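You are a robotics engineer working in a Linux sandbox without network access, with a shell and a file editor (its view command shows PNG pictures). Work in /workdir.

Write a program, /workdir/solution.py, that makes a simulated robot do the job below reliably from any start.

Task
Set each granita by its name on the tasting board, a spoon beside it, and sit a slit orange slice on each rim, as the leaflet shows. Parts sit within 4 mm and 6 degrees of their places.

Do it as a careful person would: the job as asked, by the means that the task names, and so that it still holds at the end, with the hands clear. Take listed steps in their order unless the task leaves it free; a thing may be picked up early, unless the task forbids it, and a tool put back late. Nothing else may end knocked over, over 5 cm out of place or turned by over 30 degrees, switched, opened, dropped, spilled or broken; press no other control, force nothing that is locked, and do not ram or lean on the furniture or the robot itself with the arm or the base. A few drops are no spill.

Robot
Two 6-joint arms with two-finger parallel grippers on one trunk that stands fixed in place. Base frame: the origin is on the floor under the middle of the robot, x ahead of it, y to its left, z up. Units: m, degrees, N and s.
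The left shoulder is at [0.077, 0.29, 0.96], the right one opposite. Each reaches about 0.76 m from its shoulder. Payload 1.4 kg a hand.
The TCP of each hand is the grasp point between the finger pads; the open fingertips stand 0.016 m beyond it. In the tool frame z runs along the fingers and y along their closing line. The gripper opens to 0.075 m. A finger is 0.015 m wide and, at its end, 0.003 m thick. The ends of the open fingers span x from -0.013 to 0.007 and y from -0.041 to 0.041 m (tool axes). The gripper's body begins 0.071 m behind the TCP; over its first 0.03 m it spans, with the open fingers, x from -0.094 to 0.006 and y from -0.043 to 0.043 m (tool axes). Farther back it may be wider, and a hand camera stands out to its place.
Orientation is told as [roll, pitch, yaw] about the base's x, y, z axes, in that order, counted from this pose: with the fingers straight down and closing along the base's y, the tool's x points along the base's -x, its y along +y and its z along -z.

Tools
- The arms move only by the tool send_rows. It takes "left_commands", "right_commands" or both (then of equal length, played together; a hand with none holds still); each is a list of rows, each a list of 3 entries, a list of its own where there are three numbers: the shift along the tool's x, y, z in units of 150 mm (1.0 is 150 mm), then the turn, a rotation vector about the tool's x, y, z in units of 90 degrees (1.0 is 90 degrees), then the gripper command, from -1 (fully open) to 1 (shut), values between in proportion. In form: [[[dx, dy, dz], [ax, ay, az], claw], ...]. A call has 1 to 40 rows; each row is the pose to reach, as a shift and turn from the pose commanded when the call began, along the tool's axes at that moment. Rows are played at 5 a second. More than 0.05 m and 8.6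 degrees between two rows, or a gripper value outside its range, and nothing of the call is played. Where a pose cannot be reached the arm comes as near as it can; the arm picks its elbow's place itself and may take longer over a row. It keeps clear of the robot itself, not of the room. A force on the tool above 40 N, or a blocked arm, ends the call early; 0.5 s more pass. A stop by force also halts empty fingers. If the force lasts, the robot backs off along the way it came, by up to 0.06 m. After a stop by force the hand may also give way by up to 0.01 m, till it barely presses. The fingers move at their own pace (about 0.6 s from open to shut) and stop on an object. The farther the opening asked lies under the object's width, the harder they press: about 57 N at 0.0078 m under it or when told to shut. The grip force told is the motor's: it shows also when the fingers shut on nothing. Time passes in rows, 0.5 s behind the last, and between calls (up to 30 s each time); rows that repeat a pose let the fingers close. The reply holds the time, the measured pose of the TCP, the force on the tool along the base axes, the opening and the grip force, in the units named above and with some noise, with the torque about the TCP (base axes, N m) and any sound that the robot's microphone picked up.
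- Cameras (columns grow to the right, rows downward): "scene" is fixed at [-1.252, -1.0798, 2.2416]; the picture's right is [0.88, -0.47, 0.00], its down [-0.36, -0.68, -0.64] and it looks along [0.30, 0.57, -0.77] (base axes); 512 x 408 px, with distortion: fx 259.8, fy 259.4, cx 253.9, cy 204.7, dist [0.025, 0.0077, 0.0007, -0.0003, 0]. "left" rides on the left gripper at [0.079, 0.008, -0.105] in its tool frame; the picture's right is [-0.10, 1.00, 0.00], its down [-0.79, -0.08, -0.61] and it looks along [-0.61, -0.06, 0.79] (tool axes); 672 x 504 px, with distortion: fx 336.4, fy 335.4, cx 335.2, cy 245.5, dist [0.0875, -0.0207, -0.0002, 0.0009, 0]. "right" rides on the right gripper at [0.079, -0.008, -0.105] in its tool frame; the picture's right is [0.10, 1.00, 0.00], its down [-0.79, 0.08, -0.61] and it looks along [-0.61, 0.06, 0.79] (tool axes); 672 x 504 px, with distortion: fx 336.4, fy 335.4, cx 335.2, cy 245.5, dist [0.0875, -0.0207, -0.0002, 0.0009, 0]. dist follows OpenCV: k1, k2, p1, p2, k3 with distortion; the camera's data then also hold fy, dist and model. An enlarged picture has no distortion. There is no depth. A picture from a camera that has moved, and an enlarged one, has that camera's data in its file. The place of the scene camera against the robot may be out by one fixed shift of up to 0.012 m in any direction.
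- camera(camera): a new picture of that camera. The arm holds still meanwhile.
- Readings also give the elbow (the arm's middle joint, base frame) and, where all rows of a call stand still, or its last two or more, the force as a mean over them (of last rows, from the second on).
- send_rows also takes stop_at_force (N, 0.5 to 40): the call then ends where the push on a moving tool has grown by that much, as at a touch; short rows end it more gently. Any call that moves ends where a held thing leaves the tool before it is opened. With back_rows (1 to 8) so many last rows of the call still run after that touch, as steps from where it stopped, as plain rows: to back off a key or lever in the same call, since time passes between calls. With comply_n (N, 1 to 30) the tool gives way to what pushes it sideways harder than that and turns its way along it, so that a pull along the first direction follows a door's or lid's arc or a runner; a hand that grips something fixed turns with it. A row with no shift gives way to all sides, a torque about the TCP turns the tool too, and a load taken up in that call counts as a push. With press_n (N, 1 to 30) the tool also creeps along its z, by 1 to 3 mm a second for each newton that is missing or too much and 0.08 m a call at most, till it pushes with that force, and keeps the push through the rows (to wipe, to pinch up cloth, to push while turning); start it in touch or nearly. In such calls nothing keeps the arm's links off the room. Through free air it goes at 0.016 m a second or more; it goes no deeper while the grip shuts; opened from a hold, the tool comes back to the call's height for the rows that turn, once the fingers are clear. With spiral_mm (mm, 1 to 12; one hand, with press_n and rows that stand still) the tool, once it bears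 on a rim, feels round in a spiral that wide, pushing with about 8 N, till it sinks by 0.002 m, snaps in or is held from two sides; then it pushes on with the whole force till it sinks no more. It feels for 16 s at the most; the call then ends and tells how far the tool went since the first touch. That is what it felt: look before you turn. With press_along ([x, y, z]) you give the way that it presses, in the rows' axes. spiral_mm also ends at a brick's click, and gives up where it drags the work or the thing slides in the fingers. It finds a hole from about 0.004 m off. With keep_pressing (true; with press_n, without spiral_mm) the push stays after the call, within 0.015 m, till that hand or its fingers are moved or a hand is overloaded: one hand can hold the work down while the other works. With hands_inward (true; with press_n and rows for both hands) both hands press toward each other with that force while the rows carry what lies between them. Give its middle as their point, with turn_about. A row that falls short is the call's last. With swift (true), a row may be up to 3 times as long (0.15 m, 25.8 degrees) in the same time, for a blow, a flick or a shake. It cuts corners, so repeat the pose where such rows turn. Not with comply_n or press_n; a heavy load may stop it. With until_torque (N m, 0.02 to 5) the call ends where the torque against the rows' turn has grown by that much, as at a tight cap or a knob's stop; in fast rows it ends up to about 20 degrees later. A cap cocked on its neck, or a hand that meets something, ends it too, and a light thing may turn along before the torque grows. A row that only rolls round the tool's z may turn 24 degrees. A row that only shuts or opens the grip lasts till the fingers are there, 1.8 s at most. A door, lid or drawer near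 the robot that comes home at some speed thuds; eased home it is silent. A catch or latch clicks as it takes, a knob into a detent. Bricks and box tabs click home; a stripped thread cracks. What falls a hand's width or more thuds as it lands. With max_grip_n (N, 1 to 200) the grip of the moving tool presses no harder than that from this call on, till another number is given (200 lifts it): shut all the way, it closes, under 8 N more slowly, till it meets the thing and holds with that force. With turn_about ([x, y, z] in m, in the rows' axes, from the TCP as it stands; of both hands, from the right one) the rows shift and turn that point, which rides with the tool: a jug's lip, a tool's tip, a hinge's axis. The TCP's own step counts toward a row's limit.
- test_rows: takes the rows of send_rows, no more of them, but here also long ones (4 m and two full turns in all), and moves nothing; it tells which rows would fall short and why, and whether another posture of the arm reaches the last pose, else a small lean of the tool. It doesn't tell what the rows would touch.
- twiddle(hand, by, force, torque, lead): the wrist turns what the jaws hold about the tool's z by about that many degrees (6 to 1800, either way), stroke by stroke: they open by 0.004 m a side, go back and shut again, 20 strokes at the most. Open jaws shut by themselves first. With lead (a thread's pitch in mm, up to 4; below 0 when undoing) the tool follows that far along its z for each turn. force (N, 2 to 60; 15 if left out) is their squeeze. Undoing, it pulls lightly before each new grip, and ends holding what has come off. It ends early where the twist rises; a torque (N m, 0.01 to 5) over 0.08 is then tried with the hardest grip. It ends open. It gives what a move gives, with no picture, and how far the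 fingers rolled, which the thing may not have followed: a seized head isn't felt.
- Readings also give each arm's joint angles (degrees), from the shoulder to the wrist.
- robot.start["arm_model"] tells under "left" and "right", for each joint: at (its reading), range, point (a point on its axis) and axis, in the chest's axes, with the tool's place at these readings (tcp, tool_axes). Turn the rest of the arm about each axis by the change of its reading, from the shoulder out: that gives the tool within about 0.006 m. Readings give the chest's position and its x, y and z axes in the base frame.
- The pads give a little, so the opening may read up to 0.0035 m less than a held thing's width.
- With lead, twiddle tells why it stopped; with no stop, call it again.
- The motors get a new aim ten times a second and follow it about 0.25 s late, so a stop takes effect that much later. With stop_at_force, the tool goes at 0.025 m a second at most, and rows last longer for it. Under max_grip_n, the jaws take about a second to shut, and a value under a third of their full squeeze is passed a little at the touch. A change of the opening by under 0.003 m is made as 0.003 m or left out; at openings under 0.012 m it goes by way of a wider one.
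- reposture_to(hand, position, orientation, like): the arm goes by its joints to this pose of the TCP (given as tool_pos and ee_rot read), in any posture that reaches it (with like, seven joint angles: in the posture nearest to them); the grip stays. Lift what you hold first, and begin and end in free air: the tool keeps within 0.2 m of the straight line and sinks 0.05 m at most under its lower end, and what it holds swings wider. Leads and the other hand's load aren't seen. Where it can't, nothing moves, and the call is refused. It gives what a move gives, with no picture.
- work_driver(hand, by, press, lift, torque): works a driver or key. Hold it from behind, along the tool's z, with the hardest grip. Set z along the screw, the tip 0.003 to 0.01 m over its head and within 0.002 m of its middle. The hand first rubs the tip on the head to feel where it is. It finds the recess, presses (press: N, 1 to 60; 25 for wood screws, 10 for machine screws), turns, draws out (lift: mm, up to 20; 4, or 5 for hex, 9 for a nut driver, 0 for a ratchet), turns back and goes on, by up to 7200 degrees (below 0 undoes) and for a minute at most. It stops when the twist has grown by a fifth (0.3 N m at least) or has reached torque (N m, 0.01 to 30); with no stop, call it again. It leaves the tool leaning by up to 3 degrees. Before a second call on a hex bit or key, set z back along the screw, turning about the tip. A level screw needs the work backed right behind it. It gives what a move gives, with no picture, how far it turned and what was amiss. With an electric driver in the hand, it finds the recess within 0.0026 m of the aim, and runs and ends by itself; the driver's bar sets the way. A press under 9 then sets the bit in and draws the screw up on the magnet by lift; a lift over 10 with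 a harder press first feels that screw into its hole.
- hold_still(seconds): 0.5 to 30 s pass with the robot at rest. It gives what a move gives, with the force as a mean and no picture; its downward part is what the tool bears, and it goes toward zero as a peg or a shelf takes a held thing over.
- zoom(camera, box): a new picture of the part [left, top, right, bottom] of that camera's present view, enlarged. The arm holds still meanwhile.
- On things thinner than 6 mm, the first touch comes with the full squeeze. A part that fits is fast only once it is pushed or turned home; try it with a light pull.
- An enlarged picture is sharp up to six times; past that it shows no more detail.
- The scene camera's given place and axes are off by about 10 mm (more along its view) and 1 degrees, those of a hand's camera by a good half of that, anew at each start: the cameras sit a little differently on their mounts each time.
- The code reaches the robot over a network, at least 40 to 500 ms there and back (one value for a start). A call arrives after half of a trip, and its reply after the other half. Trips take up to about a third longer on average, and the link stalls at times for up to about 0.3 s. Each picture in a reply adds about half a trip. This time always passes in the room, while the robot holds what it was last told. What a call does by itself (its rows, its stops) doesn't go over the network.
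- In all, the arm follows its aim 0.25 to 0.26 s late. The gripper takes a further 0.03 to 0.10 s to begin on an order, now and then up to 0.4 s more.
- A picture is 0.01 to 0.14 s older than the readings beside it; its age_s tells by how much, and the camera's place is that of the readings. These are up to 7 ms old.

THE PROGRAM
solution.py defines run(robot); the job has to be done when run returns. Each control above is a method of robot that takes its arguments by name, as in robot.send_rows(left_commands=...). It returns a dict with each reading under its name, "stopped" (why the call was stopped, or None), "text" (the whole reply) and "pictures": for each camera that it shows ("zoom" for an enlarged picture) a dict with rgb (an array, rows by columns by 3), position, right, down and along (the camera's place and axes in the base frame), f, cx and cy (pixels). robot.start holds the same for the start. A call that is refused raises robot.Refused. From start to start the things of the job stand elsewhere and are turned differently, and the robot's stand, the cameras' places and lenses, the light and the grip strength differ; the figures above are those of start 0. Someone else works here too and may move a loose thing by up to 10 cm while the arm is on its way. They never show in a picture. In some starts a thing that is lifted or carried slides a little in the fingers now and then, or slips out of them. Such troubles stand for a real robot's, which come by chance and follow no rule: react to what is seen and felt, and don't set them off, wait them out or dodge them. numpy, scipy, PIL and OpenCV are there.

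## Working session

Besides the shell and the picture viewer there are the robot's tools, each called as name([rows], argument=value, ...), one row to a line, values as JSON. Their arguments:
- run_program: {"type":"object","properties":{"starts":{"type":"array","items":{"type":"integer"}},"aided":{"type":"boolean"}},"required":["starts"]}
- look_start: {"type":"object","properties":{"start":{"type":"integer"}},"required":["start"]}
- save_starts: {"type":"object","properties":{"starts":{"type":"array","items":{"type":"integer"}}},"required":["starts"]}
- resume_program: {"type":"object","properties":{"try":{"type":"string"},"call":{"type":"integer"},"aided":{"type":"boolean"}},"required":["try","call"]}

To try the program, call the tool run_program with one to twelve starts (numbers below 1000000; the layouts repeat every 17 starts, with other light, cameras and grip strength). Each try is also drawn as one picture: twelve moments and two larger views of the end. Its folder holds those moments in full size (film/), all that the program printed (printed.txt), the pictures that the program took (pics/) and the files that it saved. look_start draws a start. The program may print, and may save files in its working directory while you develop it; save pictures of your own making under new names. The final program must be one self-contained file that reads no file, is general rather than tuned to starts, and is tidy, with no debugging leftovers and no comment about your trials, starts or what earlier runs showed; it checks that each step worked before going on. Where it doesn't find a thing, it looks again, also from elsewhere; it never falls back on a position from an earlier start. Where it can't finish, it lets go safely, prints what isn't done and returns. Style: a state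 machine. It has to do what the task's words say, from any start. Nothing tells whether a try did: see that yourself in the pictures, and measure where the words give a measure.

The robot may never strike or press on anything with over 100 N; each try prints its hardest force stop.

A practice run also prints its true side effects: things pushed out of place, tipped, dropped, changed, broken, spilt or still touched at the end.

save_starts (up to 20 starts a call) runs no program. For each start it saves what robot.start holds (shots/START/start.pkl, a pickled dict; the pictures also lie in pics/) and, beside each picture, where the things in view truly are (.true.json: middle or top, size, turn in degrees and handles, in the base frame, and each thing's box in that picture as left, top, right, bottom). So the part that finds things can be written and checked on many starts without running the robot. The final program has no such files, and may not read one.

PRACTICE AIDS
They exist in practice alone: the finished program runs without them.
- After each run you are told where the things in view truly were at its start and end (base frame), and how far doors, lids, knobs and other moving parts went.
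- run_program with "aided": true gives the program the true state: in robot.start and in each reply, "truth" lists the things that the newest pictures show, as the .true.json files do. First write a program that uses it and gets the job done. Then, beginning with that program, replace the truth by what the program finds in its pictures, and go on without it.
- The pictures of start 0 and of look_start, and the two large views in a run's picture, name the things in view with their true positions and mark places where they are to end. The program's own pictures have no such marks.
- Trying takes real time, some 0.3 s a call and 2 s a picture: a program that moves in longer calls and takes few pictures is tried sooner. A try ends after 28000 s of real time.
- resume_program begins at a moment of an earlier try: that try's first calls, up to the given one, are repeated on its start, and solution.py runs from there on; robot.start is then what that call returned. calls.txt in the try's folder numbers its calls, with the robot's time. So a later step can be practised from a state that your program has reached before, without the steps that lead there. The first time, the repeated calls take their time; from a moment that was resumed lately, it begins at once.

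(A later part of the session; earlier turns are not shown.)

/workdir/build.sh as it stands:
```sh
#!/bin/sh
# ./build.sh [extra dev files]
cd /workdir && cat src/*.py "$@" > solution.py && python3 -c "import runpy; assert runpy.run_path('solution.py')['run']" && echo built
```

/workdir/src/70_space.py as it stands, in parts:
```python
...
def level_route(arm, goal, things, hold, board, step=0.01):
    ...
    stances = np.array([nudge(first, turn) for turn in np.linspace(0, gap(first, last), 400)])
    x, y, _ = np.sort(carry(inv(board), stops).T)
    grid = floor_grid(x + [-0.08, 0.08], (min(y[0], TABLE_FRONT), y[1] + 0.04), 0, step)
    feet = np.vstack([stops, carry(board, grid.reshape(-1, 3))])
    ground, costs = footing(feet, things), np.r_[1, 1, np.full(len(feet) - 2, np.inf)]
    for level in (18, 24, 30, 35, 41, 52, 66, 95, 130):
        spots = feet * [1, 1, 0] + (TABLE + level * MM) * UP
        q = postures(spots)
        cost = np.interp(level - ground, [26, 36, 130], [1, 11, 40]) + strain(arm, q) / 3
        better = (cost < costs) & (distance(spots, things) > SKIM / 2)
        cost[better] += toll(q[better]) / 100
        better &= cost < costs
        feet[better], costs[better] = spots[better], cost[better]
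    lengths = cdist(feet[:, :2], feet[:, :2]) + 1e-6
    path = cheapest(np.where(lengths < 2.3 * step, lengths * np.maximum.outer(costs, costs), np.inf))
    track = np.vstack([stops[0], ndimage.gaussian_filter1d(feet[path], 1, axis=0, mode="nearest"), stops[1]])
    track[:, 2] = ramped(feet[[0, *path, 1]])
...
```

```bash
cd /workdir; cat src/90_job.py; cat cy.sh dev/carry.py
```

```text
# ---------------------------------------------------------------- the job

STEPS = ("spoon", "glass", "slice")    # in the leaflet's order
TOLERANCE = np.array([4.0, 6.0])       # mm, degrees
SWINGS = (0, *range(15, 71, 5))        # where on a rim a slice may be hung at first
PATIENCE = 24                          # setbacks before giving up
# Shares of the tolerance that are kept in hand at first. A glass that leans has its foot on the recess's edge,
# whereas a slice needs most of its angle to follow the wall's slope.
MARGIN = {"spoon": (0.23, 0.23), "glass": (0.23, 0.68), "slice": (0.5, 0.1)}
SLICE_PLACE = shift(0, 0.4 * MM, 0) @ ON_RIM    # on a glass that is drawn to the near wall of its recess


def aligned(kind, pose, like):
    """Of the poses in which a thing looks the same, the one that is nearest to another."""
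    turned = pose @ (rz(np.arange(0, 360, 0.25)) if kind == "glass" else GRIPS[kind].turns)
    return turned[np.linalg.norm(gap(like, turned)[:, 3:], axis=1).argmin()]


def misfit(pose, place):
    """The shares of the tolerance that a pose uses up, in position and in angle."""
    return np.linalg.norm(gap(place.pose, aligned(place.kind, pose, place.pose)).reshape(2, 3), axis=1) / TOLERANCE


class Job(Hands):
    """A state machine: each state does one step, checks it and returns the next state."""

    def __init__(self, robot):
        super().__init__(robot)
        self.refused = robot.Refused
        self.places, self.names, self.done = [], {}, {}
        self.confirmed = set()                            # (glass, step) once a glass was seen to stand still in a step
        self.overshoot = collections.defaultdict(float)   # by how much spoons have slid on in each slot
        self.thing = self.place = self.origin = self.end = self.hint = None
        self.setbacks = 0   # in all
        self.stumbles = 0   # setbacks since the last grasp
        self.attempts = 0   # grasps since something was last ticked off
        self.searches = 0   # fruitless looks round since then
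        self.nudges = 0     # pushes and turns since the last grasp

    def run(self):
        state = self.survey
        while state:
            try:
                state = state()
            except (Setback, self.refused, np.linalg.LinAlgError) as setback:
                print("Setback:", setback)
                self.setbacks, self.stumbles = self.setbacks + 1, self.stumbles + 1
                if state == self.finish:
                    state = self.report
                else:
                    state = self.recover if self.setbacks < (PATIENCE if self.places else 4) else self.finish

    # ------------------------------------------------------------ states

    def survey(self):
        """Find the board, calibrate on it and read which granita goes where."""
        views = self.find_board(8 * self.setbacks)
        flavours = read_names(self.board.pose, views)
        if flavours is None:
            raise Setback("the names on the board could not be read")
        for k, flavour in enumerate(flavours):
            recess = Place("glass", self.board, recess_pose(k), flavour)
            for place in (Place("spoon", self.board, slot_pose(k)), recess, Place("slice", recess, SLICE_PLACE, swings=SWINGS)):
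                self.places.append(place)
                self.names[place] = f"the {flavour} {place.kind}"
        return self.take_stock

    def take_stock(self):
        """Look over the table afresh for everything that is not yet in its place."""
        former = [thing for thing in self.things if thing not in self.done.values()]
        views = self.look_round(self.hint) if self.hint is not None else []
        views += self.scan(60 * bool(self.things or self.searches))
        if self.board_has_moved(views):
            self.done.clear()
        self.things, self.hint = list(self.done.values()), None
        self.identify(views)
        for thing in former:
            self.admit([(LIKELY[thing.kind][0], thing)])
        if self.lacks("glass"):
            self.identify(self.scan(60))
        return self.choose

    def choose(self):
        """Pick the next move of the leaflet's earliest unfinished step."""
        wanting = [place for place in self.places if place not in self.done]
        if not wanting:
            return self.review
        if self.attempts > 12 or self.searches > 4:
            return self.finish
        kind = min((place.kind for place in wanting), key=STEPS.index)
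        places = [place for place in wanting if place.kind == kind]
        loose = [thing for thing in self.every(kind) if thing not in self.done.values()]
        for self.thing, self.place in itertools.product(loose, places):
            if self.sits(self.thing.pose) or self.on_rim():
                return self.check
        choice = loose and next_move(self.arms, loose, places, self.berths(kind, loose), self.obstacles(), self.whim)
        if choice:
            self.thing, self.place, arm = choice
            self.confirm_neighbours(arm)
            self.measure(self.thing, arm)
            return self.pick
        for self.thing, self.place in itertools.product(loose, places):
            if kind == "slice" and self.place.blockers([self.thing]):
                return self.turn
        self.searches += 1
        return self.take_stock

    def pick(self):
        """Take hold of the chosen thing with a grip that also suits its place."""
        thing, grips, others = self.thing, GRIPS[self.thing.kind], self.obstacles(self.thing)
        costs = grip_costs(self.arm, grips, thing.pose @ grips.turns, others)
        costs += (self.place.costs(self.arm, others) + self.whim(thing))[:, None]
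        self.attempts, self.stumbles, self.nudges = self.attempts + 1, 0, 0
        if not np.isfinite(costs.min()):
            return self.choose
        grip, turn = np.unravel_index(costs.argmin(), costs.shape)
        thing.pose = thing.pose @ grips.turns[turn]
        self.origin = spot_of(thing)
        self.grasp(self.arm, thing, grips.poses[grip], grips.force)
        return self.lift

    def lift(self):
        """Raise the thing clear of what it is on, and measure how it sits in the fingers."""
        arm, thing, grips = self.arm, self.thing, GRIPS[self.thing.kind]
        arm.weight, arm.load_at = grips.weight, move(thing.middle(self.hold))
        start = arm.tool() @ self.hold
        if not self.stumbles or distance(carry(start, hull(thing.kind)), self.obstacles(thing)).min() < 8:
            for share in (0.3, 0.6, 1) if thing.kind == "slice" else (1,):
                self.steer(shift(0, 0, share * grips.lift) @ start, (1.5, 1.5, 2.5) if share < 1 else (3, 3, 3), tries=3)
        if thing.kind != "slice" or not arm.holds():
            self.look_in_hand()
        return self.transfer

    def transfer(self):
        """Carry the thing to just above its place."""
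        arm, thing, grips = self.arm, self.thing, GRIPS[self.thing.kind]
        ends, costs = self.place.ends()
        q = arm.solve(self.leaned(np.array([ends, shift(0, 0, grips.lift) @ ends])) @ inv(self.hold)).reshape(2, -1, 6)
        room = clearance(arm, q[0], grips.opening, self.obstacles(thing))
        costs = np.add.outer(costs, 2 * np.abs(LEANS)).ravel() + unsteadiness(arm, q).max(axis=0) + 3 * np.exp(-room / 2)
        if costs.min() > 50:
            raise Setback(f"a {thing.kind} cannot be set down the way it is held")
        self.end = ends[costs.argmin() // len(LEANS)]
        self.haul(q[1, costs.argmin()])
        return self.put

    def put(self):
        """Sight the thing against its place, lower it home and let go."""
        lower = {"spoon": self.lay, "glass": self.seat, "slice": self.hang}[self.thing.kind]
        lower(self.end @ shift(-self.overshoot[self.place], 0, 0), self.place.support)
        self.thing.pose = self.end
        self.let_go()
        return self.check

    def push(self):
        """Slide a slice along the rim to its place, which also squares it up."""
        glass, swing = self.place.support, self.swing()
        stages = glass.pose @ rz(np.linspace(swing + RUN_UP, 0, 4))
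        costs = np.array([grip_costs(arm, PUSHES, stages, self.obstacles(self.done[glass], self.thing)).max(axis=1)
                          + 2 * (arm is not self.arm) for arm in self.arms])
        costs += self.chance.uniform(0, self.nudges / 2, costs.shape)
        if swing < -2.5 or costs.min() > 20:
            return self.turn
        further = shift(0, 0.3 * swing * MM * (self.nudges > 0 and swing < 10), 0)    # the last push fell short
        self.nudges += 1
        arm, push = np.unravel_index(costs.argmin(), costs.shape)
        self.slide(self.arms[arm], self.done[glass], further @ PUSHES.poses[push], swing)
        self.thing.pose = self.place.pose
        return self.check

    def turn(self):
        """Turn a glass in its recess, to bring its slice round to where it can be pushed or taken."""
        glass, grips = self.done[self.place.support], GRIPS["glass"]
        others, angle = self.obstacles(glass, self.thing), np.clip(wrap(14 + 2 * self.nudges - self.swing()), -70, 70)
        costs = np.max([[grip_costs(arm, grips, glass.pose @ grips.turns @ rz(part),
                                    others + [Thing("garnish", swung(self.thing.pose, glass.pose, part))])
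                         + 2 * (arm is not self.arm) + self.whim(glass)[:, None] for arm in self.arms]
                        for part in np.linspace(0, angle, 4)], axis=0)
        self.nudges, self.attempts = self.nudges + 1, self.attempts + 1
        if not np.isfinite(costs.min()):
            return self.choose
        arm, grip, turn = np.unravel_index(costs.argmin(), costs.shape)
        self.grasp(self.arms[arm], glass, grips.turns[turn] @ grips.poses[grip], 10)
        self.orbit(self.arm.tool(), glass.pose, 0, angle)
        self.thing.pose = swung(self.thing.pose, glass.pose, angle)
        self.let_go()
        return self.check

    def check(self):
        """Measure the thing, and tick it off if it sits at its own place."""
        self.measure(self.thing)
        if self.sits(self.thing.pose):
            self.done[self.place], self.thing.pose = self.thing, self.place.pose
            self.attempts = self.searches = self.nudges = 0
            return self.choose
        if self.thing.kind == "spoon" and self.place in self.places:
            beyond = carry(inv(self.place.pose), self.thing.middle())[0]
            self.overshoot[self.place] = np.clip(self.overshoot[self.place] + 0.6 * beyond, -0.003, 0.003)
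        return self.push if self.on_rim() else self.choose

    def review(self):
        """Look at everything once more, in case later work has disturbed it."""
        for k in range(0, len(self.places), 3):
            spoon, glass, slice_ = setting = [self.done[place] for place in self.places[k:k + 3]]
            sides = [(55, bearing(spoon.pose[:3, 0]) + turn) for turn in (20, -15)]
            views = list(self.close_ups(self.nearer_arm(glass.middle()), [glass, spoon, slice_], 0.27, sides))
            for place, thing in zip(self.places[k:], setting):
                for view in views * (thing is slice_):
                    self.anchor(glass, view)
                pose, fit = locate_at_rest(thing, views)
                if fit.match < MATCH[thing.kind] or misfit(pose, place).max() > 0.9:
                    if not self.inspect(thing) or misfit(thing.pose, place).max() > 0.95:
                        del self.done[place]
        self.setbacks += 1
        return self.choose if len(self.done) < len(self.places) and self.setbacks < PATIENCE else self.finish

    def recover(self):
        """After a setback: go on with what is still held, or put it back; else clear the hand and look again."""
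        if not self.places:
            return self.survey
        for arm in filter(Arm.astray, self.arms):
            arm.reposture(arm.joints())
        if self.held and self.held is self.thing and self.arm.holds() and self.stumbles < 4:
            self.place = self.place if self.stumbles < 3 else self.origin
            return self.lift
        if self.held:
            self.hint = self.held.middle(self.arm.tool() @ self.hold) * [1, 1, 0] + BOARD_TOP * UP
        self.clear_hand()
        return self.choose if self.hint is None and self.stumbles < 2 and self.things else self.take_stock

    def finish(self):
        """Let go of anything still held, and fold both arms before the trunk, clear of the table."""
        if self.places:
            self.clear_hand()
            self.travel(self.arm, parked(self.arm))
            for arm in self.arms:
                self.go(arm, parked(arm, -10))
        return self.report

    def report(self):
        missing = [self.names[place] for place in self.places if place not in self.done] if self.places else ["everything"]
        print("Not done: " + ", ".join(missing) if missing else "The tasting board is set.")

    # ------------------------------------------------------------ helpers of the states

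    def measure(self, thing, arm=None):
        if not self.inspect(thing, arm):
            self.hint = thing.middle()
            raise Setback(f"a {thing.kind} is not where it was expected")

    def confirm_neighbours(self, arm):
        """Make sure that the loose glasses near the coming move still stand where they were seen."""
        way = np.linspace(self.thing.middle(), self.place.middle(), 8)
        for glass in self.every("glass"):
            if (glass is not self.thing and glass not in self.done.values() and (glass, self.thing.kind) not in self.confirmed
                    and np.linalg.norm(way - glass.middle(), axis=1).min() < 0.25):
                self.measure(glass, arm if np.linalg.norm(glass.middle() - shoulder(arm.hand)) < 0.75 else None)
                self.confirmed.add((glass, self.thing.kind))

    def sits(self, pose):
        """Whether the thing in question is at its own place in this pose; the more tries, the less margin is kept."""
        margin = 0.05 + np.multiply(MARGIN[self.thing.kind], max(0, 1 - (self.attempts + self.nudges) / 7))
        return (self.place in self.places and self.place.flavour == self.thing.flavour
                and (misfit(pose, self.place) + margin).max() < 1)

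    def swing(self):
        """How many degrees round the glass the slice in question is short of its place."""
        return bearing(-carry(inv(self.place.support.pose), self.thing.middle()))

    def on_rim(self):
        """Whether the thing in question is a slice on its glass's rim, and pushing it home is still worth trying."""
        perch = swung(self.place.pose, self.place.support.pose, self.swing())
        return (self.place.support.kind == "glass" and self.nudges < 7 and not lies_flat(self.thing)
                and np.linalg.norm(gap(perch, self.thing.pose)[:3]) < 6)

    def berths(self, kind, loose):
        """Spots where a thing can be set down to be gripped anew, besides the free places of its kind."""
        rests = self.every("rest")
        if kind == "spoon":
            across = [shift(0, 0, 0.001) @ across_rest(x) for x in range(-60, 61, 30)]
            along = [shift(0, -0.0065, 0.006) @ rz(yaw) for yaw in (-20, 20, 160, 200)]
            flat = [spot_of(thing) for thing in loose if thing.pose[2, 3] < TABLE + 0.004]
            return ([Place(kind, rest, local) for rest in rests for local in across + along]
                    + [Place(kind, spot.support, spot.local @ rz(yaw)) for spot in flat for yaw in range(60, 360, 60)])
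        if kind == "glass":
            return [Place(kind, rest, shift(x * MM, -0.0065, 0.005)) for rest in rests for x in (-45, 45)]
        return [Place(kind, rail, on_rail(along)) for rail in self.every("rail") for along in (-55, 0, 55)]

    def whim(self, thing):
        """Random costs for the grips, so that a thing that keeps failing is not taken the same way again."""
        return self.chance.uniform(0, 0.7 * max(0, self.attempts - 2), len(GRIPS[thing.kind].costs))


def run(robot):
    Job(robot).run()
#!/bin/bash
cd /workdir; export OMP_NUM_THREADS=1; o=${1:-0}
python3 dev/carry.py a $(seq $o $((o+8))) > /tmp/ca.txt 2>&1 & python3 dev/carry.py b $(seq $((o+9)) $((o+16))) > /tmp/cb.txt 2>&1; wait; cat /tmp/ca.txt /tmp/cb.txt
python3 -c "
exec(open('dev/lib.py').read())
grid([i[:240] for i in sum((pickle.load(open(f'/tmp/carry{k}.pkl','rb')) for k in 'ab'),[])],3,sc=.9)"
# glass step only: records the carries and how far the glass would fall along them
import sys; ARGS=sys.argv[1:]; sys.argv=sys.argv[:1]
exec(open('dev/fake.py').read())
Cell.inspect=lambda s,t,a=None:(s.face(a,t.middle(),.23,32) if a else 0) or True
Cell.scan=lambda s,j:[]
Cell.look_round=lambda s,j:[]
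Job.confirm_neighbours=lambda s,a:None
def fb(s,lift):
    for a in s.arms: a.reposture(parked(a)); a.jaws(.016)
    s.board=Thing('board',T[0].pose); s.arm=s.arms[1]; return []
Cell.find_board=fb
def ident(s,v):
    s.things=T[1:]
    for p,t in zip(s.places[::3],s.every('spoon')): t.pose=p.pose; s.done[p]=t
Cell.identify=ident
_ch=Job.choose
Job.choose=lambda s:_ch(s) if len(s.done)<8 else None
_nm=next_move
def next_move(arms,loose,places,berths,things,whim):
    f=f'/tmp/nm_{st}_{len(W)}.pkl'
    if not os.path.exists(f):
        c=_nm(arms,loose,places,berths,things,whim)
        if c is None: return None
        pickle.dump((loose.index(c[0]),(places+berths).index(c[1]),arms.index(c[2])),open(f,'wb'))
    a,b,c=pickle.load(open(f,'rb')); return loose[a],(places+berths)[b],arms[c]
_fo=Arm.follow; REC=[None]
def fo(s,path,*a,**k):
    if REC[0] is not None: REC[0]+=list((s.tool(np.array(path))@j.hold)[:,:3,3]); ROOM.append(clearance(s,np.array(path),s.width,j.obstacles(j.held)+limbs(s.partner),carry(j.hold,hull('glass'))).min()); SP.append(s.spare(np.array(path)).min())
    return _fo(s,path,*a,**k)
Arm.follow=fo
_tf=Job.transfer
def tf(s):
    REC[0]=[]; t=time.time()
    try: return _tf(s)
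    finally: W.append((np.array(REC[0]),[Thing(o.kind,o.pose) for o in s.obstacles(s.thing)],s.arm.hand,time.time()-t)); REC[0]=None
Job.transfer=tf
def top(xy,things):
    z=np.arange(1,112,2); P=np.concatenate([np.broadcast_to(xy[:,None],(len(xy),len(z),2)),np.broadcast_to((TABLE+z*MM)[None,:,None],(len(xy),len(z),1))],2)
    return ((distance(P,things,0)<1)*z).max(axis=1)
def risk(p,things):
    th=[t for t in things if t.kind not in('robot','backdrop','spoon')]
    ring=np.vstack([circle(r,0,n)[:,0,:2] for r,n in((6,8),(12,30),(18,44),(23,50),(28,70))])+p[:2]; h=top(ring,th)
    y=carry(inv(T[0].pose),p)[1]
    return np.mean([max(np.clip(((p[2]-TABLE)/MM-lo-22)/40,0,1),np.clip((h.max()-lo-6)/14,0,1),1.*(y<-.25)) for lo in (h[:8].min(),h[:38].min())])
PATIENCE=6; ims=[]; TOT=[]
for st in map(int,ARGS[1:]):
    T=[Thing(*t) for t in LAY[st%17]]
    if st>=17:
        g=np.random.default_rng(st); G=[t for t in T if t.kind=='glass']; t=G[g.integers(4)]
        for _ in range(99):
            P=shift(*g.uniform(-.07,.07,2),0)@t.pose
            if distance(carry(P,hull('glass')),[o for o in T if o is not t]+[Thing('backdrop',T[0].pose)],0).min()>15 and carry(inv(T[0].pose),P[:3,3])[1]>-.22: t.pose=P; break
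    O=[];W=[];ROOM=[];SP=[];r=Fake(st%17);j=Job(r);r.arms={a.hand:a for a in j.arms};T0=[Thing(t.kind,t.pose) for t in T];j.run()
    im=np.full((300,560,3),255,np.uint8); I=inv(T[0].pose); px=lambda p:(carry(I,p)[...,:2]*[500,-500]+[280,80]).astype(np.int32)
    for t in T0+[t for t in T if t.kind=='glass']:
        if t.kind!='spoon': cv2.polylines(im,[cv2.convexHull(px(carry(t.pose,hull(t.kind))))],True,(120,120,120),1)
    R=[np.array([risk(p,th) for p in w]) for w,th,*_ in W]
    for k,((w,*_),rr) in enumerate(zip(W,R)):
        for p,x in zip(w,rr): cv2.circle(im,tuple(px(p).tolist()),2,(int(255*x),int(170*(1-x)),0),-1)
        if len(w): cv2.putText(im,str(k),tuple(px(w[0]).tolist()),0,.5,(0,0,255),1)
    a=np.concatenate(R); TOT.append((a.sum(),len(a))); cv2.putText(im,'%d: %.0f/%d'%(st,a.sum(),len(a)),(5,20),0,.6,(0,0,0),1); ims.append(im)
    print(st,*O,*['%.0f/%d'%(x.sum(),len(x)) for x in R],'room%.0f spare%.0f cpu%.1f'%(min(ROOM),min(SP),max(w[3] for w in W)),flush=True)
print('total',np.sum(TOT,0)); pickle.dump(ims,open(f'/tmp/carry{ARGS[0]}.pkl','wb'))
```

```bash
cd /workdir; cat src/20_arm.py src/75_plan.py; diff -r dev/src_run035 src | wc -l
```

```text
# ---------------------------------------------------------------- one arm

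OPEN = 0.075
WORKING = np.array([0, 50, 60, 40, 0, 0.0])              # a posture in the middle of the work
FRICTION = np.array([0.6, 1.8, 1.2, 1.4, 1.35, 0.9])     # degrees that a moving joint trails its aim
WIND_UP = np.array([0.43, 0.06, 0.06, 0.05, 0.15, 0.1])  # share of a motor's lag by which its gears wind up
GIVE = np.array([0.7, 0.7, 0.7, 5.7, 5.7, 5.7])          # degrees that a joint gives way per N m
JERK = np.array([0.1, 0.13, 0.16, 0.09, 0.09, 0.09])     # how unevenly a joint makes a small step


class Arm:
    """Moves a soft arm by joint angles, making up for friction, sag and reading errors."""

    def __init__(self, robot, hand):
        self.robot, self.hand, self.partner = robot, hand, None
        self.shaken = False          # whether a stop has left the commanded pose uncertain
        self.offset, self.gain, self.droop = np.zeros(6), np.zeros(6), 0.0
        self.wind_up, self.base = WIND_UP, np.eye(4)
        self.trim = np.eye(4)        # correction of the tool's pose that holds near the present posture
        self.friction = FRICTION.copy()
        self.sag = np.zeros(6)       # lead of the aim that is neither friction nor load
        self.way = np.zeros(6)       # direction in which each joint was last sent
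        self.weight, self.load_at = 0.0, np.eye(4)
        self.opening = OPEN
        self.take(robot.start)
        self.aim = self.read.copy()
        self.told_mounts = [inv(forward(hand, self.read)) @ camera_pose(robot.start["pictures"][hand])]
        self.mount = self.told_mounts[0]

    def take(self, reply):
        """Keep a reply's readings; the tool's pose sharpens the rounded joint angles."""
        s, a = SIDE[self.hand], reply[self.hand + "_joint angles"]
        self.read = np.array([-s * a[0], a[1], a[3], a[4], s * (a[5] - 90), s * a[6]])
        roll, pitch, yaw = reply[self.hand + "_ee_rot"]
        self.sharpen(move(reply[self.hand + "_tool_pos"]) @ rz(yaw) @ ry(pitch) @ rx(roll) @ DOWN, np.eye(4), 0.04)
        self.width, self.squeeze = reply[self.hand + "_gripper_width"], reply[self.hand + "_finger_force"]

    def sharpen(self, told, point, spread):
        weight = 1 / np.array([0.15, 0.15, 0.15, 0.06, 0.06, 0.06])
        J = jacobian(self.hand, self.read, point) * weight[:, None]
        miss = gap(forward(self.hand, self.read) @ point, told) * weight
        self.read = self.read + np.linalg.solve(J.T @ J + np.eye(6) / spread ** 2, J.T @ miss)

    def picture(self, box=None):
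        """A picture, whole or enlarged; the camera pose that it tells brings the readings up to date."""
        if box is None:
            picture = self.robot.camera(camera=self.hand)["pictures"][self.hand]
        else:
            picture = self.robot.zoom(camera=self.hand, box=box)["pictures"]["zoom"]
        told = camera_pose(picture)
        self.told_mounts.append(inv(forward(self.hand, self.read)) @ told)
        self.sharpen(told, np.median(self.told_mounts, axis=0), 0.15)
        return picture

    def lag(self):
        return np.clip(self.aim - self.read, -FRICTION, FRICTION)

    def error(self, q):
        """True joint angles less their readings, in a posture."""
        droop = self.droop * np.sin(np.radians(q[..., 1:4].sum(axis=-1, keepdims=True)))
        return self.offset + self.gain * np.sin(np.radians(q - WORKING)) + droop * [0, 0, 0, 1, 0, 0]

    def true_joints(self, read, lag):
        return read + self.error(read) - self.wind_up * lag

    def joints(self):
        return self.true_joints(self.read, self.lag())

    def tool(self, q=None):
        return self.trim @ self.base @ forward(self.hand, self.joints() if q is None else q)

    def solve(self, T):
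        return inverse(self.hand, inv(self.trim @ self.base) @ T)

    def spare(self, q):
        """Degrees that each joint has left to its nearer end, by its true angle and by its reading."""
        read = q - self.error(q)
        return np.minimum(np.minimum(q, read) - JOINT_LOW, JOINT_HIGH - np.maximum(q, read))

    def reposture(self, q):
        """Go through free air to a posture; afterwards the commanded pose is known."""
        s, aim = SIDE[self.hand], np.clip(q - self.error(q), JOINT_LOW + 1, JOINT_HIGH - 1)
        T = forward(self.hand, aim)
        like = np.array([-s * aim[0], aim[1], 0, aim[2], aim[3], 90 + s * aim[4], s * aim[5]])
        self.way, self.shaken = np.sign(aim - self.read), False
        self.finish(self.robot.reposture_to(
            hand=self.hand, position=T[:3, 3].tolist(), like=like.tolist(),
            orientation=Rotation.from_matrix((T @ DOWN)[:3, :3]).as_euler("xyz", degrees=True).tolist()), aim)

    def finish(self, reply, aim):
        """Note the end of a move. After a stop, both arms hold where they are."""
        self.take(reply)
        self.aim = aim
        if reply["stopped"]:
            for arm in (self, self.partner):
                arm.take(reply)
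                arm.aim, arm.shaken = arm.read.copy(), True
            raise Setback(f"the {self.hand} arm was {reply['stopped']}")
        if self.astray():
            raise Setback(f"the {self.hand} arm did not get where it was sent")

    def astray(self):
        return np.abs(self.aim - self.read).max() > 10

    def play(self, aims, openings=None, **options):
        """Send joint aims as rows, with steps split where a row would be too long."""
        openings = [self.opening] * len(aims) if openings is None else openings
        steps, last = [], self.aim
        for aim, opening in zip(np.clip(aims, JOINT_LOW + 0.5, JOINT_HIGH - 0.5), openings):
            d = gap(forward(self.hand, last), forward(self.hand, aim))
            n = int(max(np.linalg.norm(d[:3]) / 46, np.linalg.norm(d[3:]) / 7.6)) + 1
            steps += [(last + (aim - last) * k / n, opening) for k in range(1, n + 1)]
            last = aim
        while steps:
            base, rows = inv(forward(self.hand, self.aim)), []
            for aim, opening in steps[:40]:
                D = base @ forward(self.hand, aim)
                rows.append([(D[:3, 3] / 0.15).tolist(), (turn_of(D) / 90).tolist(),
                             float(np.clip(1 - 2 * opening / OPEN, -1, 1))])
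                if np.linalg.norm(turn_of(D)) > 80:
                    break
            aim, self.opening = steps[len(rows) - 1]
            steps = steps[len(rows):]
            self.finish(self.robot.send_rows(**{self.hand + "_commands": rows}, **options), aim)

    def aim_for(self, q, way):
        """The aim that holds a posture against sag and load, and leads it by so much of the friction."""
        lever = jacobian(self.hand, q, self.load_at)[2] * MM * np.degrees(1) if self.weight else 0
        leaning = [1, 0.65 + 0.5 * np.sin(np.radians(q[1])), 1, 1, 1, 1]
        return q - self.error(q) + self.sag + self.weight * lever * GIVE + way * self.friction * leaning

    def follow(self, path, learn=0.0, urge=0.0):
        """Run along true joint angles, one per row; learn is how far to trust the end for the next move."""
        path = np.vstack([self.joints(), path])
        busy = np.abs(path - path[0]).max(axis=0) > 0.04
        aims = []
        for before, q in zip(path, path[1:]):
            self.way = np.where(busy & (np.abs(q - before) > 0.003), np.sign(q - before), self.way)
            aims += [self.aim_for(before, 0.6 * self.way)] * (not aims)
            aims.append(self.aim_for(q, self.way * np.where(busy, 1 + urge, 0.6)))
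        self.play(aims + aims[-1:])
        moved = busy & (np.abs(self.joints() - path[0]) > 0.05)
        extra = np.clip(self.aim - self.aim_for(self.joints(), self.way), -0.8, 0.8) * moved * learn
        self.sag += 0.7 * extra
        self.friction = np.clip(self.friction + 0.3 * self.way * extra, 0.5 * FRICTION, 1.6 * FRICTION)
        return busy & ~moved

    def sweep(self, knots, speed=30.0, learn=0.3):
        """Pass through close-set postures at an even pace in mm a row, easing in and out."""
        knots = np.vstack([self.joints(), knots])
        tools = forward(self.hand, knots)
        steps = gap(tools[:-1], tools[1:])
        along = np.r_[0, np.cumsum(1e-6 + np.max([
            np.linalg.norm(steps[:, :3], axis=1), 5 * np.linalg.norm(steps[:, 3:], axis=1),
            7 * np.abs(np.diff(knots, axis=0)).max(axis=1)], axis=0))]
        n = int(along[-1] / speed + min(3, along[-1] / 4)) + 1
        pace = np.minimum(1, np.minimum(np.arange(1, n + 1) / 3, (np.arange(n, 0, -1) / 4) ** 1.5))
        at = np.cumsum(pace) / pace.sum() * along[-1]
        self.sag *= 0.5 + 0.5 * np.exp(-along[-1] / 200)
        self.follow(np.array([np.interp(at, along, j) for j in knots.T]).T, learn)

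    def line(self, A, B):
        """Postures along the direct way between two tool poses, which curves round the shoulder."""
        axis = move(shoulder(self.hand))
        round_by = wrap(bearing((inv(axis) @ B)[:3, 3]) - bearing((inv(axis) @ A)[:3, 3]))
        d, rest = gap(A, B), gap(A, swung(B, axis, -round_by))
        shares = np.linspace(0, 1, int(max(np.linalg.norm(d[:3]) / 10, np.linalg.norm(d[3:]) / 4)) + 2)[1:]
        return self.solve(swung(np.array([nudge(A, rest * share) for share in shares]), axis, round_by * shares))

    def glide(self, T, speed=8.0, learn=0.6):
        knots = self.line(self.tool(), T)
        if self.spare(knots[-1]).min() < -1:
            raise Setback(f"the way is beyond the {self.hand} arm's reach")
        self.sweep(knots, speed, learn)

    def settle(self, goal, within, point=np.eye(4), axes=np.eye(4), tries=7):
        """Nudge as few joints as will do until a frame on the tool is at its goal, within 2 degrees and mm along axes."""
        weight = linalg.block_diag(axes[:3, :3].T / np.c_[list(within)], np.eye(3) / 2)
        used = np.array(list(itertools.product((0, 1), repeat=6))[1:])
        urge = np.zeros(6)
        for _ in range(tries):
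            q = self.joints()
            miss = weight @ gap(self.tool() @ point, goal)
            if np.abs(miss).max() < 1:
                break
            J = weight @ jacobian(self.hand, q, point)
            K = np.swapaxes(J * used[:, None], 1, 2)
            steps = np.linalg.solve(K @ J * used[:, None] + 0.03 * np.eye(6), (K @ miss)[..., None])[..., 0]
            costs = np.sum((miss - steps @ J.T) ** 2, axis=1) + used @ (JERK * np.linalg.norm(J, axis=0)) ** 2
            barred = (self.spare(q + steps) < np.minimum(1.5, self.spare(q) - 0.05)).any(axis=1)
            step = steps[np.argmin(costs + 1e3 * (barred | (np.abs(steps).max(axis=1) < 0.06)))]
            urge = urge * (np.sign(step) == self.way)
            stuck = self.follow([q + 0.6 * step, q + step], 0.65, urge)
            urge = (urge + 0.1) * stuck

    def jaws(self, opening, rows=1):
        """Set the fingers' opening, in several rows to let go gently; the joints rest meanwhile."""
        self.play([self.aim_for(self.joints(), 0.4 * self.way)] * (rows + 1),
                  list(np.linspace(self.width, opening, rows + 1)[1:]) + [opening])

    def grip(self, force):
        self.play([self.aim_for(self.joints(), 0.4 * self.way)])
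        self.play([self.aim] * 4, [0.0] * 4, max_grip_n=force)

    def holds(self):
        return self.opening == 0 and self.width > 0.0009 and self.squeeze > 0.8


def camera_pose(picture):
    U, _, V = np.linalg.svd(np.c_[picture["right"], picture["down"], picture["along"]])
    T = move(picture["position"])
    T[:3, :3] = U @ V
    return T


# ---------------------------------------------------------------- choosing grips and the order of work

# Poses are those of the tool in a thing's frame, turns are the thing's symmetries, opening is the fingers' gap
# beside it, lift is how far it is raised and approach from how far the fingers come; force and weight are in N.
Grips = collections.namedtuple("Grips", "poses costs turns opening lift approach force weight")
RUN_UP = 12    # a push begins so many degrees of the rim behind the slice
TRAIL = 1.3    # degrees by which the hand's heading lags as it goes round a rim


def fingertip(tilt):
    """The tool tilted toward +x, with the lower corner of its fingertips at the origin."""
    return ry(-tilt) @ DOWN @ shift((np.interp(tilt, [-10, 10], [END_WIDTH, 0]) - FINGER_FACE) * MM, 0, -FINGER_END * MM)


def spoon_grips():
    """Across the handle's arch, from either end."""
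    along, heading, tilt, lean, depth = combinations((-32, -20, -8), (0, 180), range(-30, 61, 6), (-10, 0, 10), (5.5, 4))
    poses = shift(along * MM, 0, 0.006) @ rz(heading) @ rx(lean) @ shift(0, 0, -depth * MM) @ fingertip(tilt)
    costs = ((along + 5) / 16) ** 2 + np.abs(lean) / 5 + np.maximum(0, tilt - 40) / 15 + np.maximum(0, 20 - tilt) / 40
    return Grips(poses, costs + 1.5 * (5.5 - depth), np.eye(4)[None], 0.016, 0.02, 0.02, 25, 0.1)


def glass_grips():
    """A pinch on the wall at either side, between the rim and the granita."""
    side, tilt = combinations((1, -1), range(10, 71, 5))
    ahead, depth = np.interp(tilt, [15, 35, 50, 60, 70], [-6, -2.5, 1.5, 5, 9]), np.interp(tilt, [45, 60, 70], [14, 12, 10])
    poses = (shift(0, side * (RIM_RADIUS - 1) * MM, RIM_HEIGHT * MM) @ rx(-4 * side)
             @ shift(ahead * MM, 0, -depth * MM) @ fingertip(tilt))
    costs = np.interp(tilt, [10, 35, 55, 60, 65, 70], [1.2, 0, 1, 1.8, 4, 9])
    return Grips(poses, costs, rz(np.arange(0, 360, 8)), 0.014, 0.02, 0.03, 30, 1.8)


def slice_grips():
    """By the faces above the slit, since a grip across the peel would crush it."""
    tilt = np.arange(-20.0, 69, 4)
    poses = rx(-90) @ shift(-0.002, 0, 0.006) @ fingertip(tilt)
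    return Grips(poses, np.abs(tilt - 25) / 30, ry(np.array([0, 180])), 0.012, 0.035, 0.03, 6, 0.0)


def rim_pushes():
    """Open fingers astride a glass's wall, with their ends square against a slice that is at its place."""
    tilt = np.arange(35.0, 76, 5)
    depth, slant = np.interp(tilt, [45, 50, 75], [10, 9.5, 4.4]), np.radians(tilt)
    front = np.minimum(depth / np.tan(slant), END_WIDTH * np.cos(slant))
    poses = shift((1.5 - RIM_RADIUS) * MM, -(front + 4.5) * MM, (RIM_HEIGHT - depth) * MM) @ rz(90 - TRAIL) @ fingertip(tilt)
    return Grips(poses, np.abs(tilt - 45) / 15, np.eye(4)[None], 0.015, 0.0, 0.03, 0, 0.0)


PUSHES = rim_pushes()
GRIPS = {"spoon": spoon_grips(), "glass": glass_grips(), "slice": slice_grips()}


def backed_off(tools, by):
    """Tool poses moved as nearly upward as the fingers can go without crossing what is between them."""
    closing = tools[..., :3, 1]
    return move(by * unit(UP - closing * closing[..., 2:])) @ tools


def grip_costs(arm, grips, poses, things):
    """What each grip (rows) costs with a thing in each of some poses (columns)."""
    tools = poses[None] @ grips.poses[:, None]
    q = arm.solve(np.array([tools, backed_off(tools, grips.approach), shift(0, 0, grips.lift) @ tools]))
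    costs = unsteadiness(arm, q).max(axis=0)
    room = np.where(np.isfinite(costs), 99.0, -9.0)
    for level in q:
        left = room > -2
        room[left] = np.minimum(room[left], clearance(arm, level[left], grips.opening, things))
    left = room > -2
    costs = np.where(left, costs + 3 * np.exp(-room / 2), np.inf)
    costs[left] += 2.5 * (line_of_sight(arm, q[1][left], tools[left][:, :3, 3], things, 0.025) < 1)
    return costs + grips.costs[:, None] / 2


class Place(Thing):
    """Where a thing can rest on a support.

    Swings are angles round the support at which it may be set down instead, if the support is then turned.
    """

    def __init__(self, kind, support, local, flavour=None, swings=(0,)):
        self.kind, self.support, self.local, self.flavour, self.swings = kind, support, local, flavour, np.array(swings)

    @property
    def pose(self):
        return self.support.pose @ self.local

    def ends(self):
        """The poses in which a thing may be set down, and what each costs."""
        turns = GRIPS[self.kind].turns
        poses = (self.support.pose @ rz(self.swings) @ self.local)[:, None] @ turns
        return poses.reshape(-1, 4, 4), np.repeat(4 * (self.swings != 0) + self.swings / 10, len(turns))

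    def blockers(self, things):
        points = carry(self.support.pose @ rz(self.swings) @ self.local, np.vstack([hull(self.kind), hull(self.kind) / 2]))
        return [thing for thing in things if thing.kind == self.kind and distance(points, [thing], 0).min() < 4]

    def costs(self, arm, things):
        poses, extra = self.ends()
        return (grip_costs(arm, GRIPS[self.kind], poses, things) + extra).min(axis=1)


def spot_of(thing):
    return Place(thing.kind, Thing("table", np.eye(4)), thing.pose)


REGRIP = 7.0    # what it costs to set a thing down on the way
LATER = 120.0   # what it costs to leave a thing for which there is no way as yet


def next_move(arms, loose, places, berths, things, whim):
    """The thing to move, the place to take it to and the arm to do it, or None.

    The place is another's or a berth if the thing cannot get to its own in one grip. The choice looks ahead,
    so that the rest can be placed too. Whim gives a random cost to each grip of a thing that has given trouble.
    """
    def table(place, but):
        return np.array([place.costs(arm, [thing for thing in things if thing not in but]) for arm in arms])

    stops = places + berths
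    blockers = [stop.blockers(things) for stop in stops]
    ends = np.array([table(stop, but) for stop, but in zip(stops, blockers)])
    hops = np.array([(end + ends).min(axis=(1, 2)) + REGRIP for end in ends])

    def ways(thing, grips, filled):
        """What it costs to bring a thing to each place (last axis), by its first stop and the arm that takes it there."""
        free = np.array([but in ([], [thing]) and not stop.blockers(filled) for stop, but in zip(stops, blockers)])
        onward = csgraph.shortest_path(np.where(free[:, None], hops, np.inf))[:, None, :len(places)]
        return (grips + ends).min(axis=2)[..., None] + onward + [0 if place.flavour == thing.flavour else np.inf for place in places]

    later = {thing: table(spot_of(thing), loose) for thing in loose}
    options = []
    for thing in loose:
        now = ways(thing, table(spot_of(thing), [thing]) + whim(thing), [])
        now[[but not in ([], [thing]) for but in blockers]] = np.inf
        for k, place in enumerate(places):
            rest = [np.delete(ways(other, later[other], [place]).min(axis=(0, 1)), k) for other in loose if other is not thing]
            rest = np.minimum(np.reshape(rest, (len(loose) - 1, len(places) - 1)), LATER)
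            stop, arm = np.unravel_index(now[..., k].argmin(), now.shape[:2])
            options.append((now[stop, arm, k] + rest[optimize.linear_sum_assignment(rest)].sum(), thing, stops[stop], arms[arm]))
    best = min(options, key=lambda option: option[0])
    return best[1:] if np.isfinite(best[0]) else None
189
```

```bash
cd /workdir; sed -i 's/np.interp(level - ground, \[26, 36, 130\]/np.interp(level - ground, [28, 37, 130]/' src/70_space.py; time ./cy.sh 17
```

```text
17 gl1l/54 gl0r/59 gl2r/45 glbl/44 gl3r/34 11/92 14/116 5/50 18/97 10/51 room9 spare23 cpu6.5
18 gl0r/34 gl2r/35 gl3l/59 gl1l/65 10/129 6/55 13/118 8/112 room11 spare19 cpu7.0
19 gl0r/64 glbl/39 gl3r/34 gl1l/49 gl2r/60 8/105 2/83 10/50 7/130 14/144 room9 spare22 cpu5.4
20 glbr/35 gl0l/54 gl2r/54 gl3r/50 gl1l/64 3/38 14/63 5/46 14/88 8/85 room11 spare18 cpu4.9
21 gl0r/64 gl2r/45 gl3r/60 gl1l/54 8/100 6/55 16/86 13/81 room14 spare31 cpu5.6
22 gl3r/55 gl1l/60 gl0r/54 gl2r/40 9/69 5/51 11/119 13/68 room13 spare24 cpu7.3
23 gl3r/60 gl1l/55 glbr/35 gl0l/39 gl2r/44 6/74 5/44 2/38 13/94 13/96 room11 spare35 cpu4.1
24 glbr/35 gl0l/39 gl2r/60 glbl/34 gl1l/54 gl3r/39 2/40 14/65 5/79 12/67 9/117 10/48 room10 spare23 cpu4.4
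25 gl0r/64 gl2r/45 gl3r/55 gl1l/54 8/95 6/49 26/108 14/68 room12 spare28 cpu5.3
total [ 404.48 3363.  ]
26 gl3r/55 gl1l/50 glbr/35 gl0l/40 gl2r/60 8/75 5/43 3/39 9/101 13/138 room12 spare26 cpu5.6
27 glbr/35 gl0l/50 gl2r/59 glbl/35 gl1l/54 gl3r/54 2/48 10/60 6/49 8/68 11/92 11/52 room9 spare27 cpu3.6
28 glbr/35 gl0l/50 gl2r/59 glbl/49 gl1l/64 gl3r/49 1/28 10/65 6/61 18/86 10/123 9/53 room9 spare23 cpu4.4
29 gl0r/64 gl2r/40 gl3r/55 gl1l/50 8/100 5/47 14/124 10/88 room12 spare21 cpu6.0
30 glbr/35 gl0l/40 gl1l/55 gl2r/44 gl3r/60 2/35 13/66 16/129 6/63 7/99 room11 spare29 cpu5.7
31 gl0r/54 gl1l/60 gl2r/55 gl3r/55 10/89 12/155 5/49 10/131 room13 spare15 cpu6.4
32 gl3r/55 glbr/35 gl0l/50 gl1l/59 gl2r/59 8/98 2/29 12/59 11/67 15/141 room12 spare32 cpu4.5
33 glbr/35 gl0l/50 gl2r/45 glbl/49 gl1l/50 gl3r/39 2/34 13/62 5/48 2/101 6/148 10/52 room9 spare28 cpu4.0
total [ 344.71 3195.  ]
real	5m38.894s
user	10m30.307s
sys	0m4.718s
```

View /workdir/m.png

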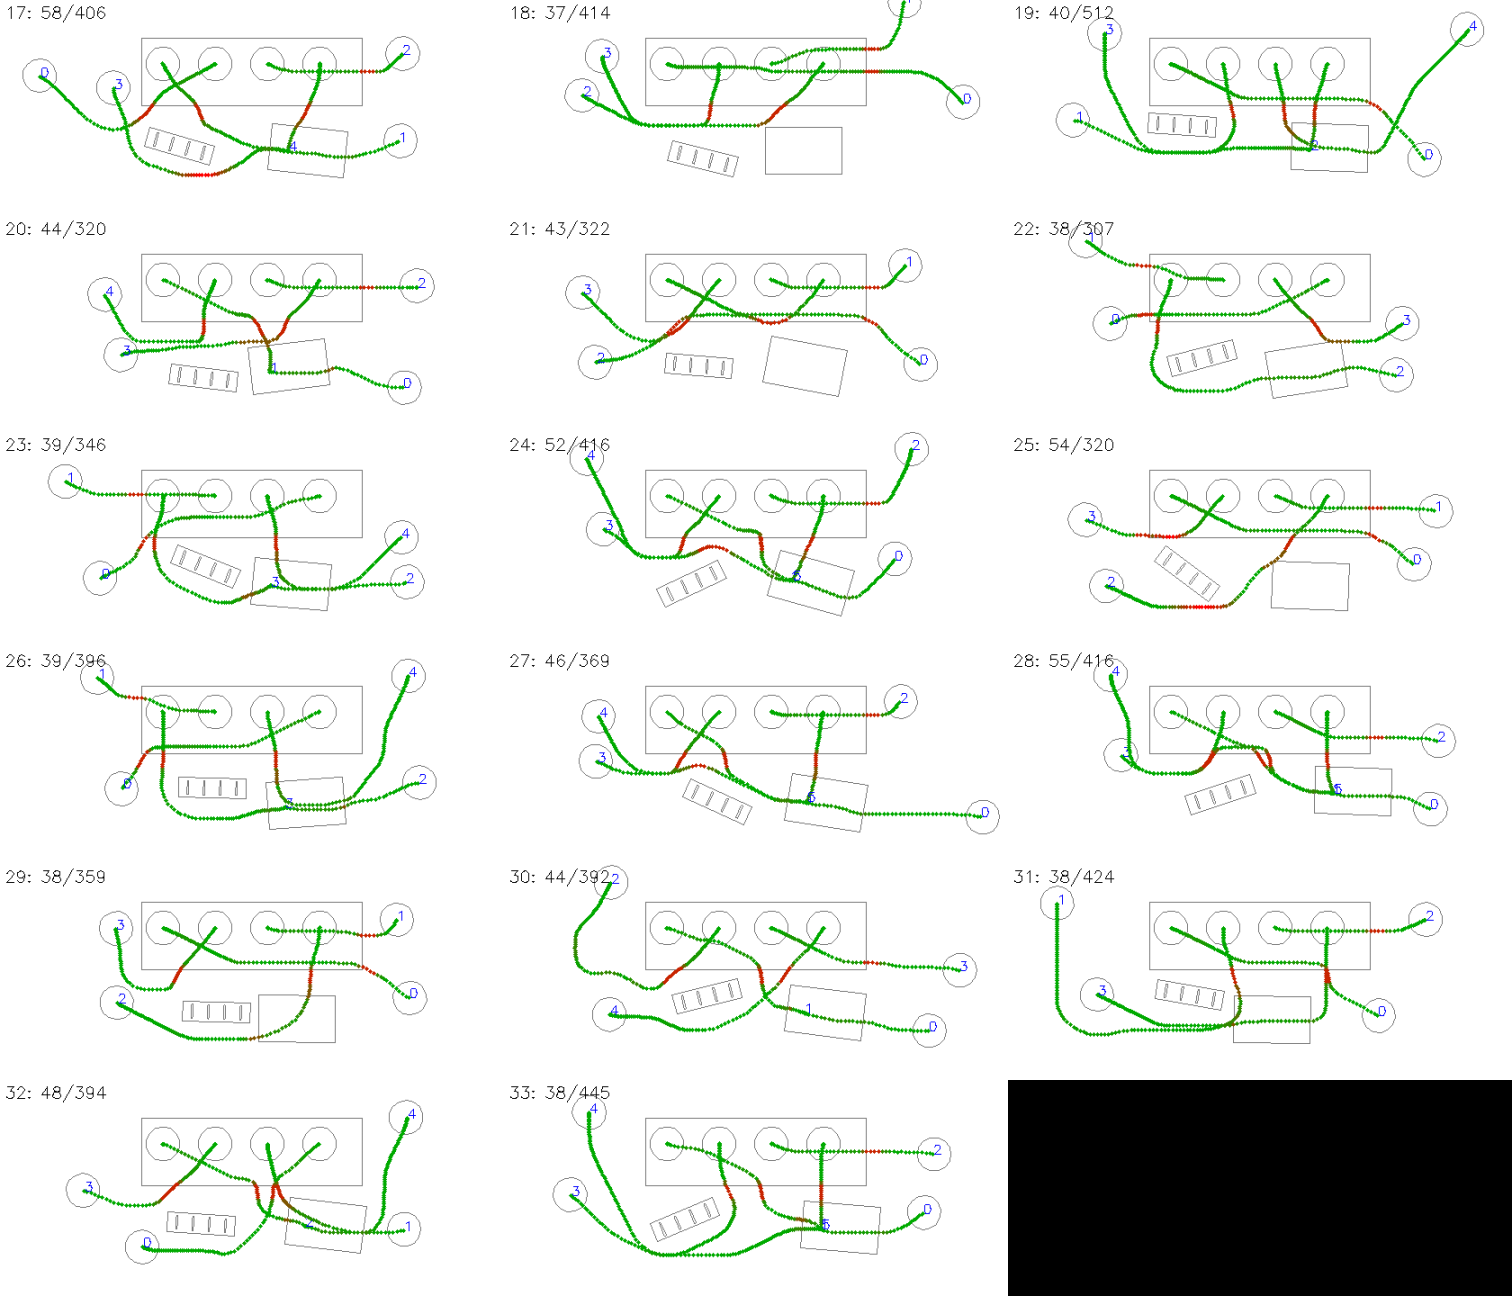

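```bash
cd /workdir; ./build.sh; python3 -m pyflakes solution.py 2>&1 | head; export OMP_NUM_THREADS=1; (timeout 500 python3 dev/fake.py 3 > /tmp/f3.txt 2>&1 &) ; time timeout 500 python3 dev/fake.py 11; sleep 10; cat /tmp/f3.txt
```

```text
built
python3.13: No module named pyflakes
The tasting board is set.
11 sp1r/48 sp3r/41 spbr/36 spbr/23 sp0l/43 sp2r/47 glbr/35 gl0l/49 gl2r/59 glbl/49 gl1l/64 gl3r/49 sl1l34/63 [5,29,0.36] TURN >l65 sl0l34/63 [10,22,0.36] >l70 sl2l39/63 [10,29,0.36] >r75 sl3r59/63 [30,29,0.36] >r75 calls 625 rows 6640 pics 226 75s
The tasting board is set.
3 sp0l/48 sp3r/41 sp1r/47 spbr/11 sp2r/41 glbr/35 gl2r/55 gl0l/54 gl3r/59 gl1l/64 sl0l29/63 [3,29,0.36] >l75 sl1l34/63 [7,29,0.36] >r70 sl2r59/63 [27,29,0.36] >r75 sl3r44/63 [42,15,0.36] >r70 calls 578 rows 6021 pics 211 71s
real	1m15.870s
user	1m14.672s
sys	0m0.617s
```

```bash
cd /workdir; ./build.sh; cp solution.py dev/solution_036.py; rm -rf dev/src_run036; cp -r src dev/src_run036; python3 - <<'E'
import ast,re
s=open('solution.py').read(); t=ast.parse(s)
names=set()
for n in ast.walk(t):
    if isinstance(n,(ast.FunctionDef,ast.ClassDef)): names.add(n.name)
for n in t.body:
    if isinstance(n,ast.Assign):
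        for x in ast.walk(n.targets[0]):
            if isinstance(x,ast.Name): names.add(x.id)
    if isinstance(n,(ast.Import,ast.ImportFrom)):
        for a in n.names: names.add(a.asname or a.name)
print([n for n in names if len(re.findall(r'\b'+re.escape(n)+r'\b',s))<2])
print(max(map(len,s.splitlines())), len(s.splitlines()))
E
head -40 solution.py
```

```text
built
[]
133 2195
"""Sets a granita tasting board in the leaflet's order: the spoons, then the glasses, then the orange slices.

Things are found by fitting their outlines to the hand cameras' pictures. The arms are soft and their readings
are out, so they are calibrated on the board first, and each fine move is trimmed by a close look at its target.
The state machine is the class Job, at the end. Lengths are in m and angles in degrees unless noted otherwise.
"""
import collections
import functools
import itertools

import cv2
import numpy as np
from scipy import linalg, ndimage, optimize
from scipy.sparse import csgraph
from scipy.spatial.distance import cdist
from scipy.spatial.transform import Rotation

MM = 0.001
UP = np.array([0.0, 0.0, 1.0])


class Setback(Exception):
    """A step did not work; the state machine looks again and retries."""


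# ---------------------------------------------------------------- frames (one or an array of them)

def unit(v):
    v = np.asarray(v, float)
    return v / np.maximum(np.linalg.norm(v, axis=-1, keepdims=True), 1e-12)


def shift(x, y, z):
    T = np.zeros(np.broadcast(x, y, z).shape + (4, 4)) + np.eye(4)
    T[..., 0, 3], T[..., 1, 3], T[..., 2, 3] = x, y, z
    return T


def spin(i, j, degrees):
    a = np.radians(degrees)
```

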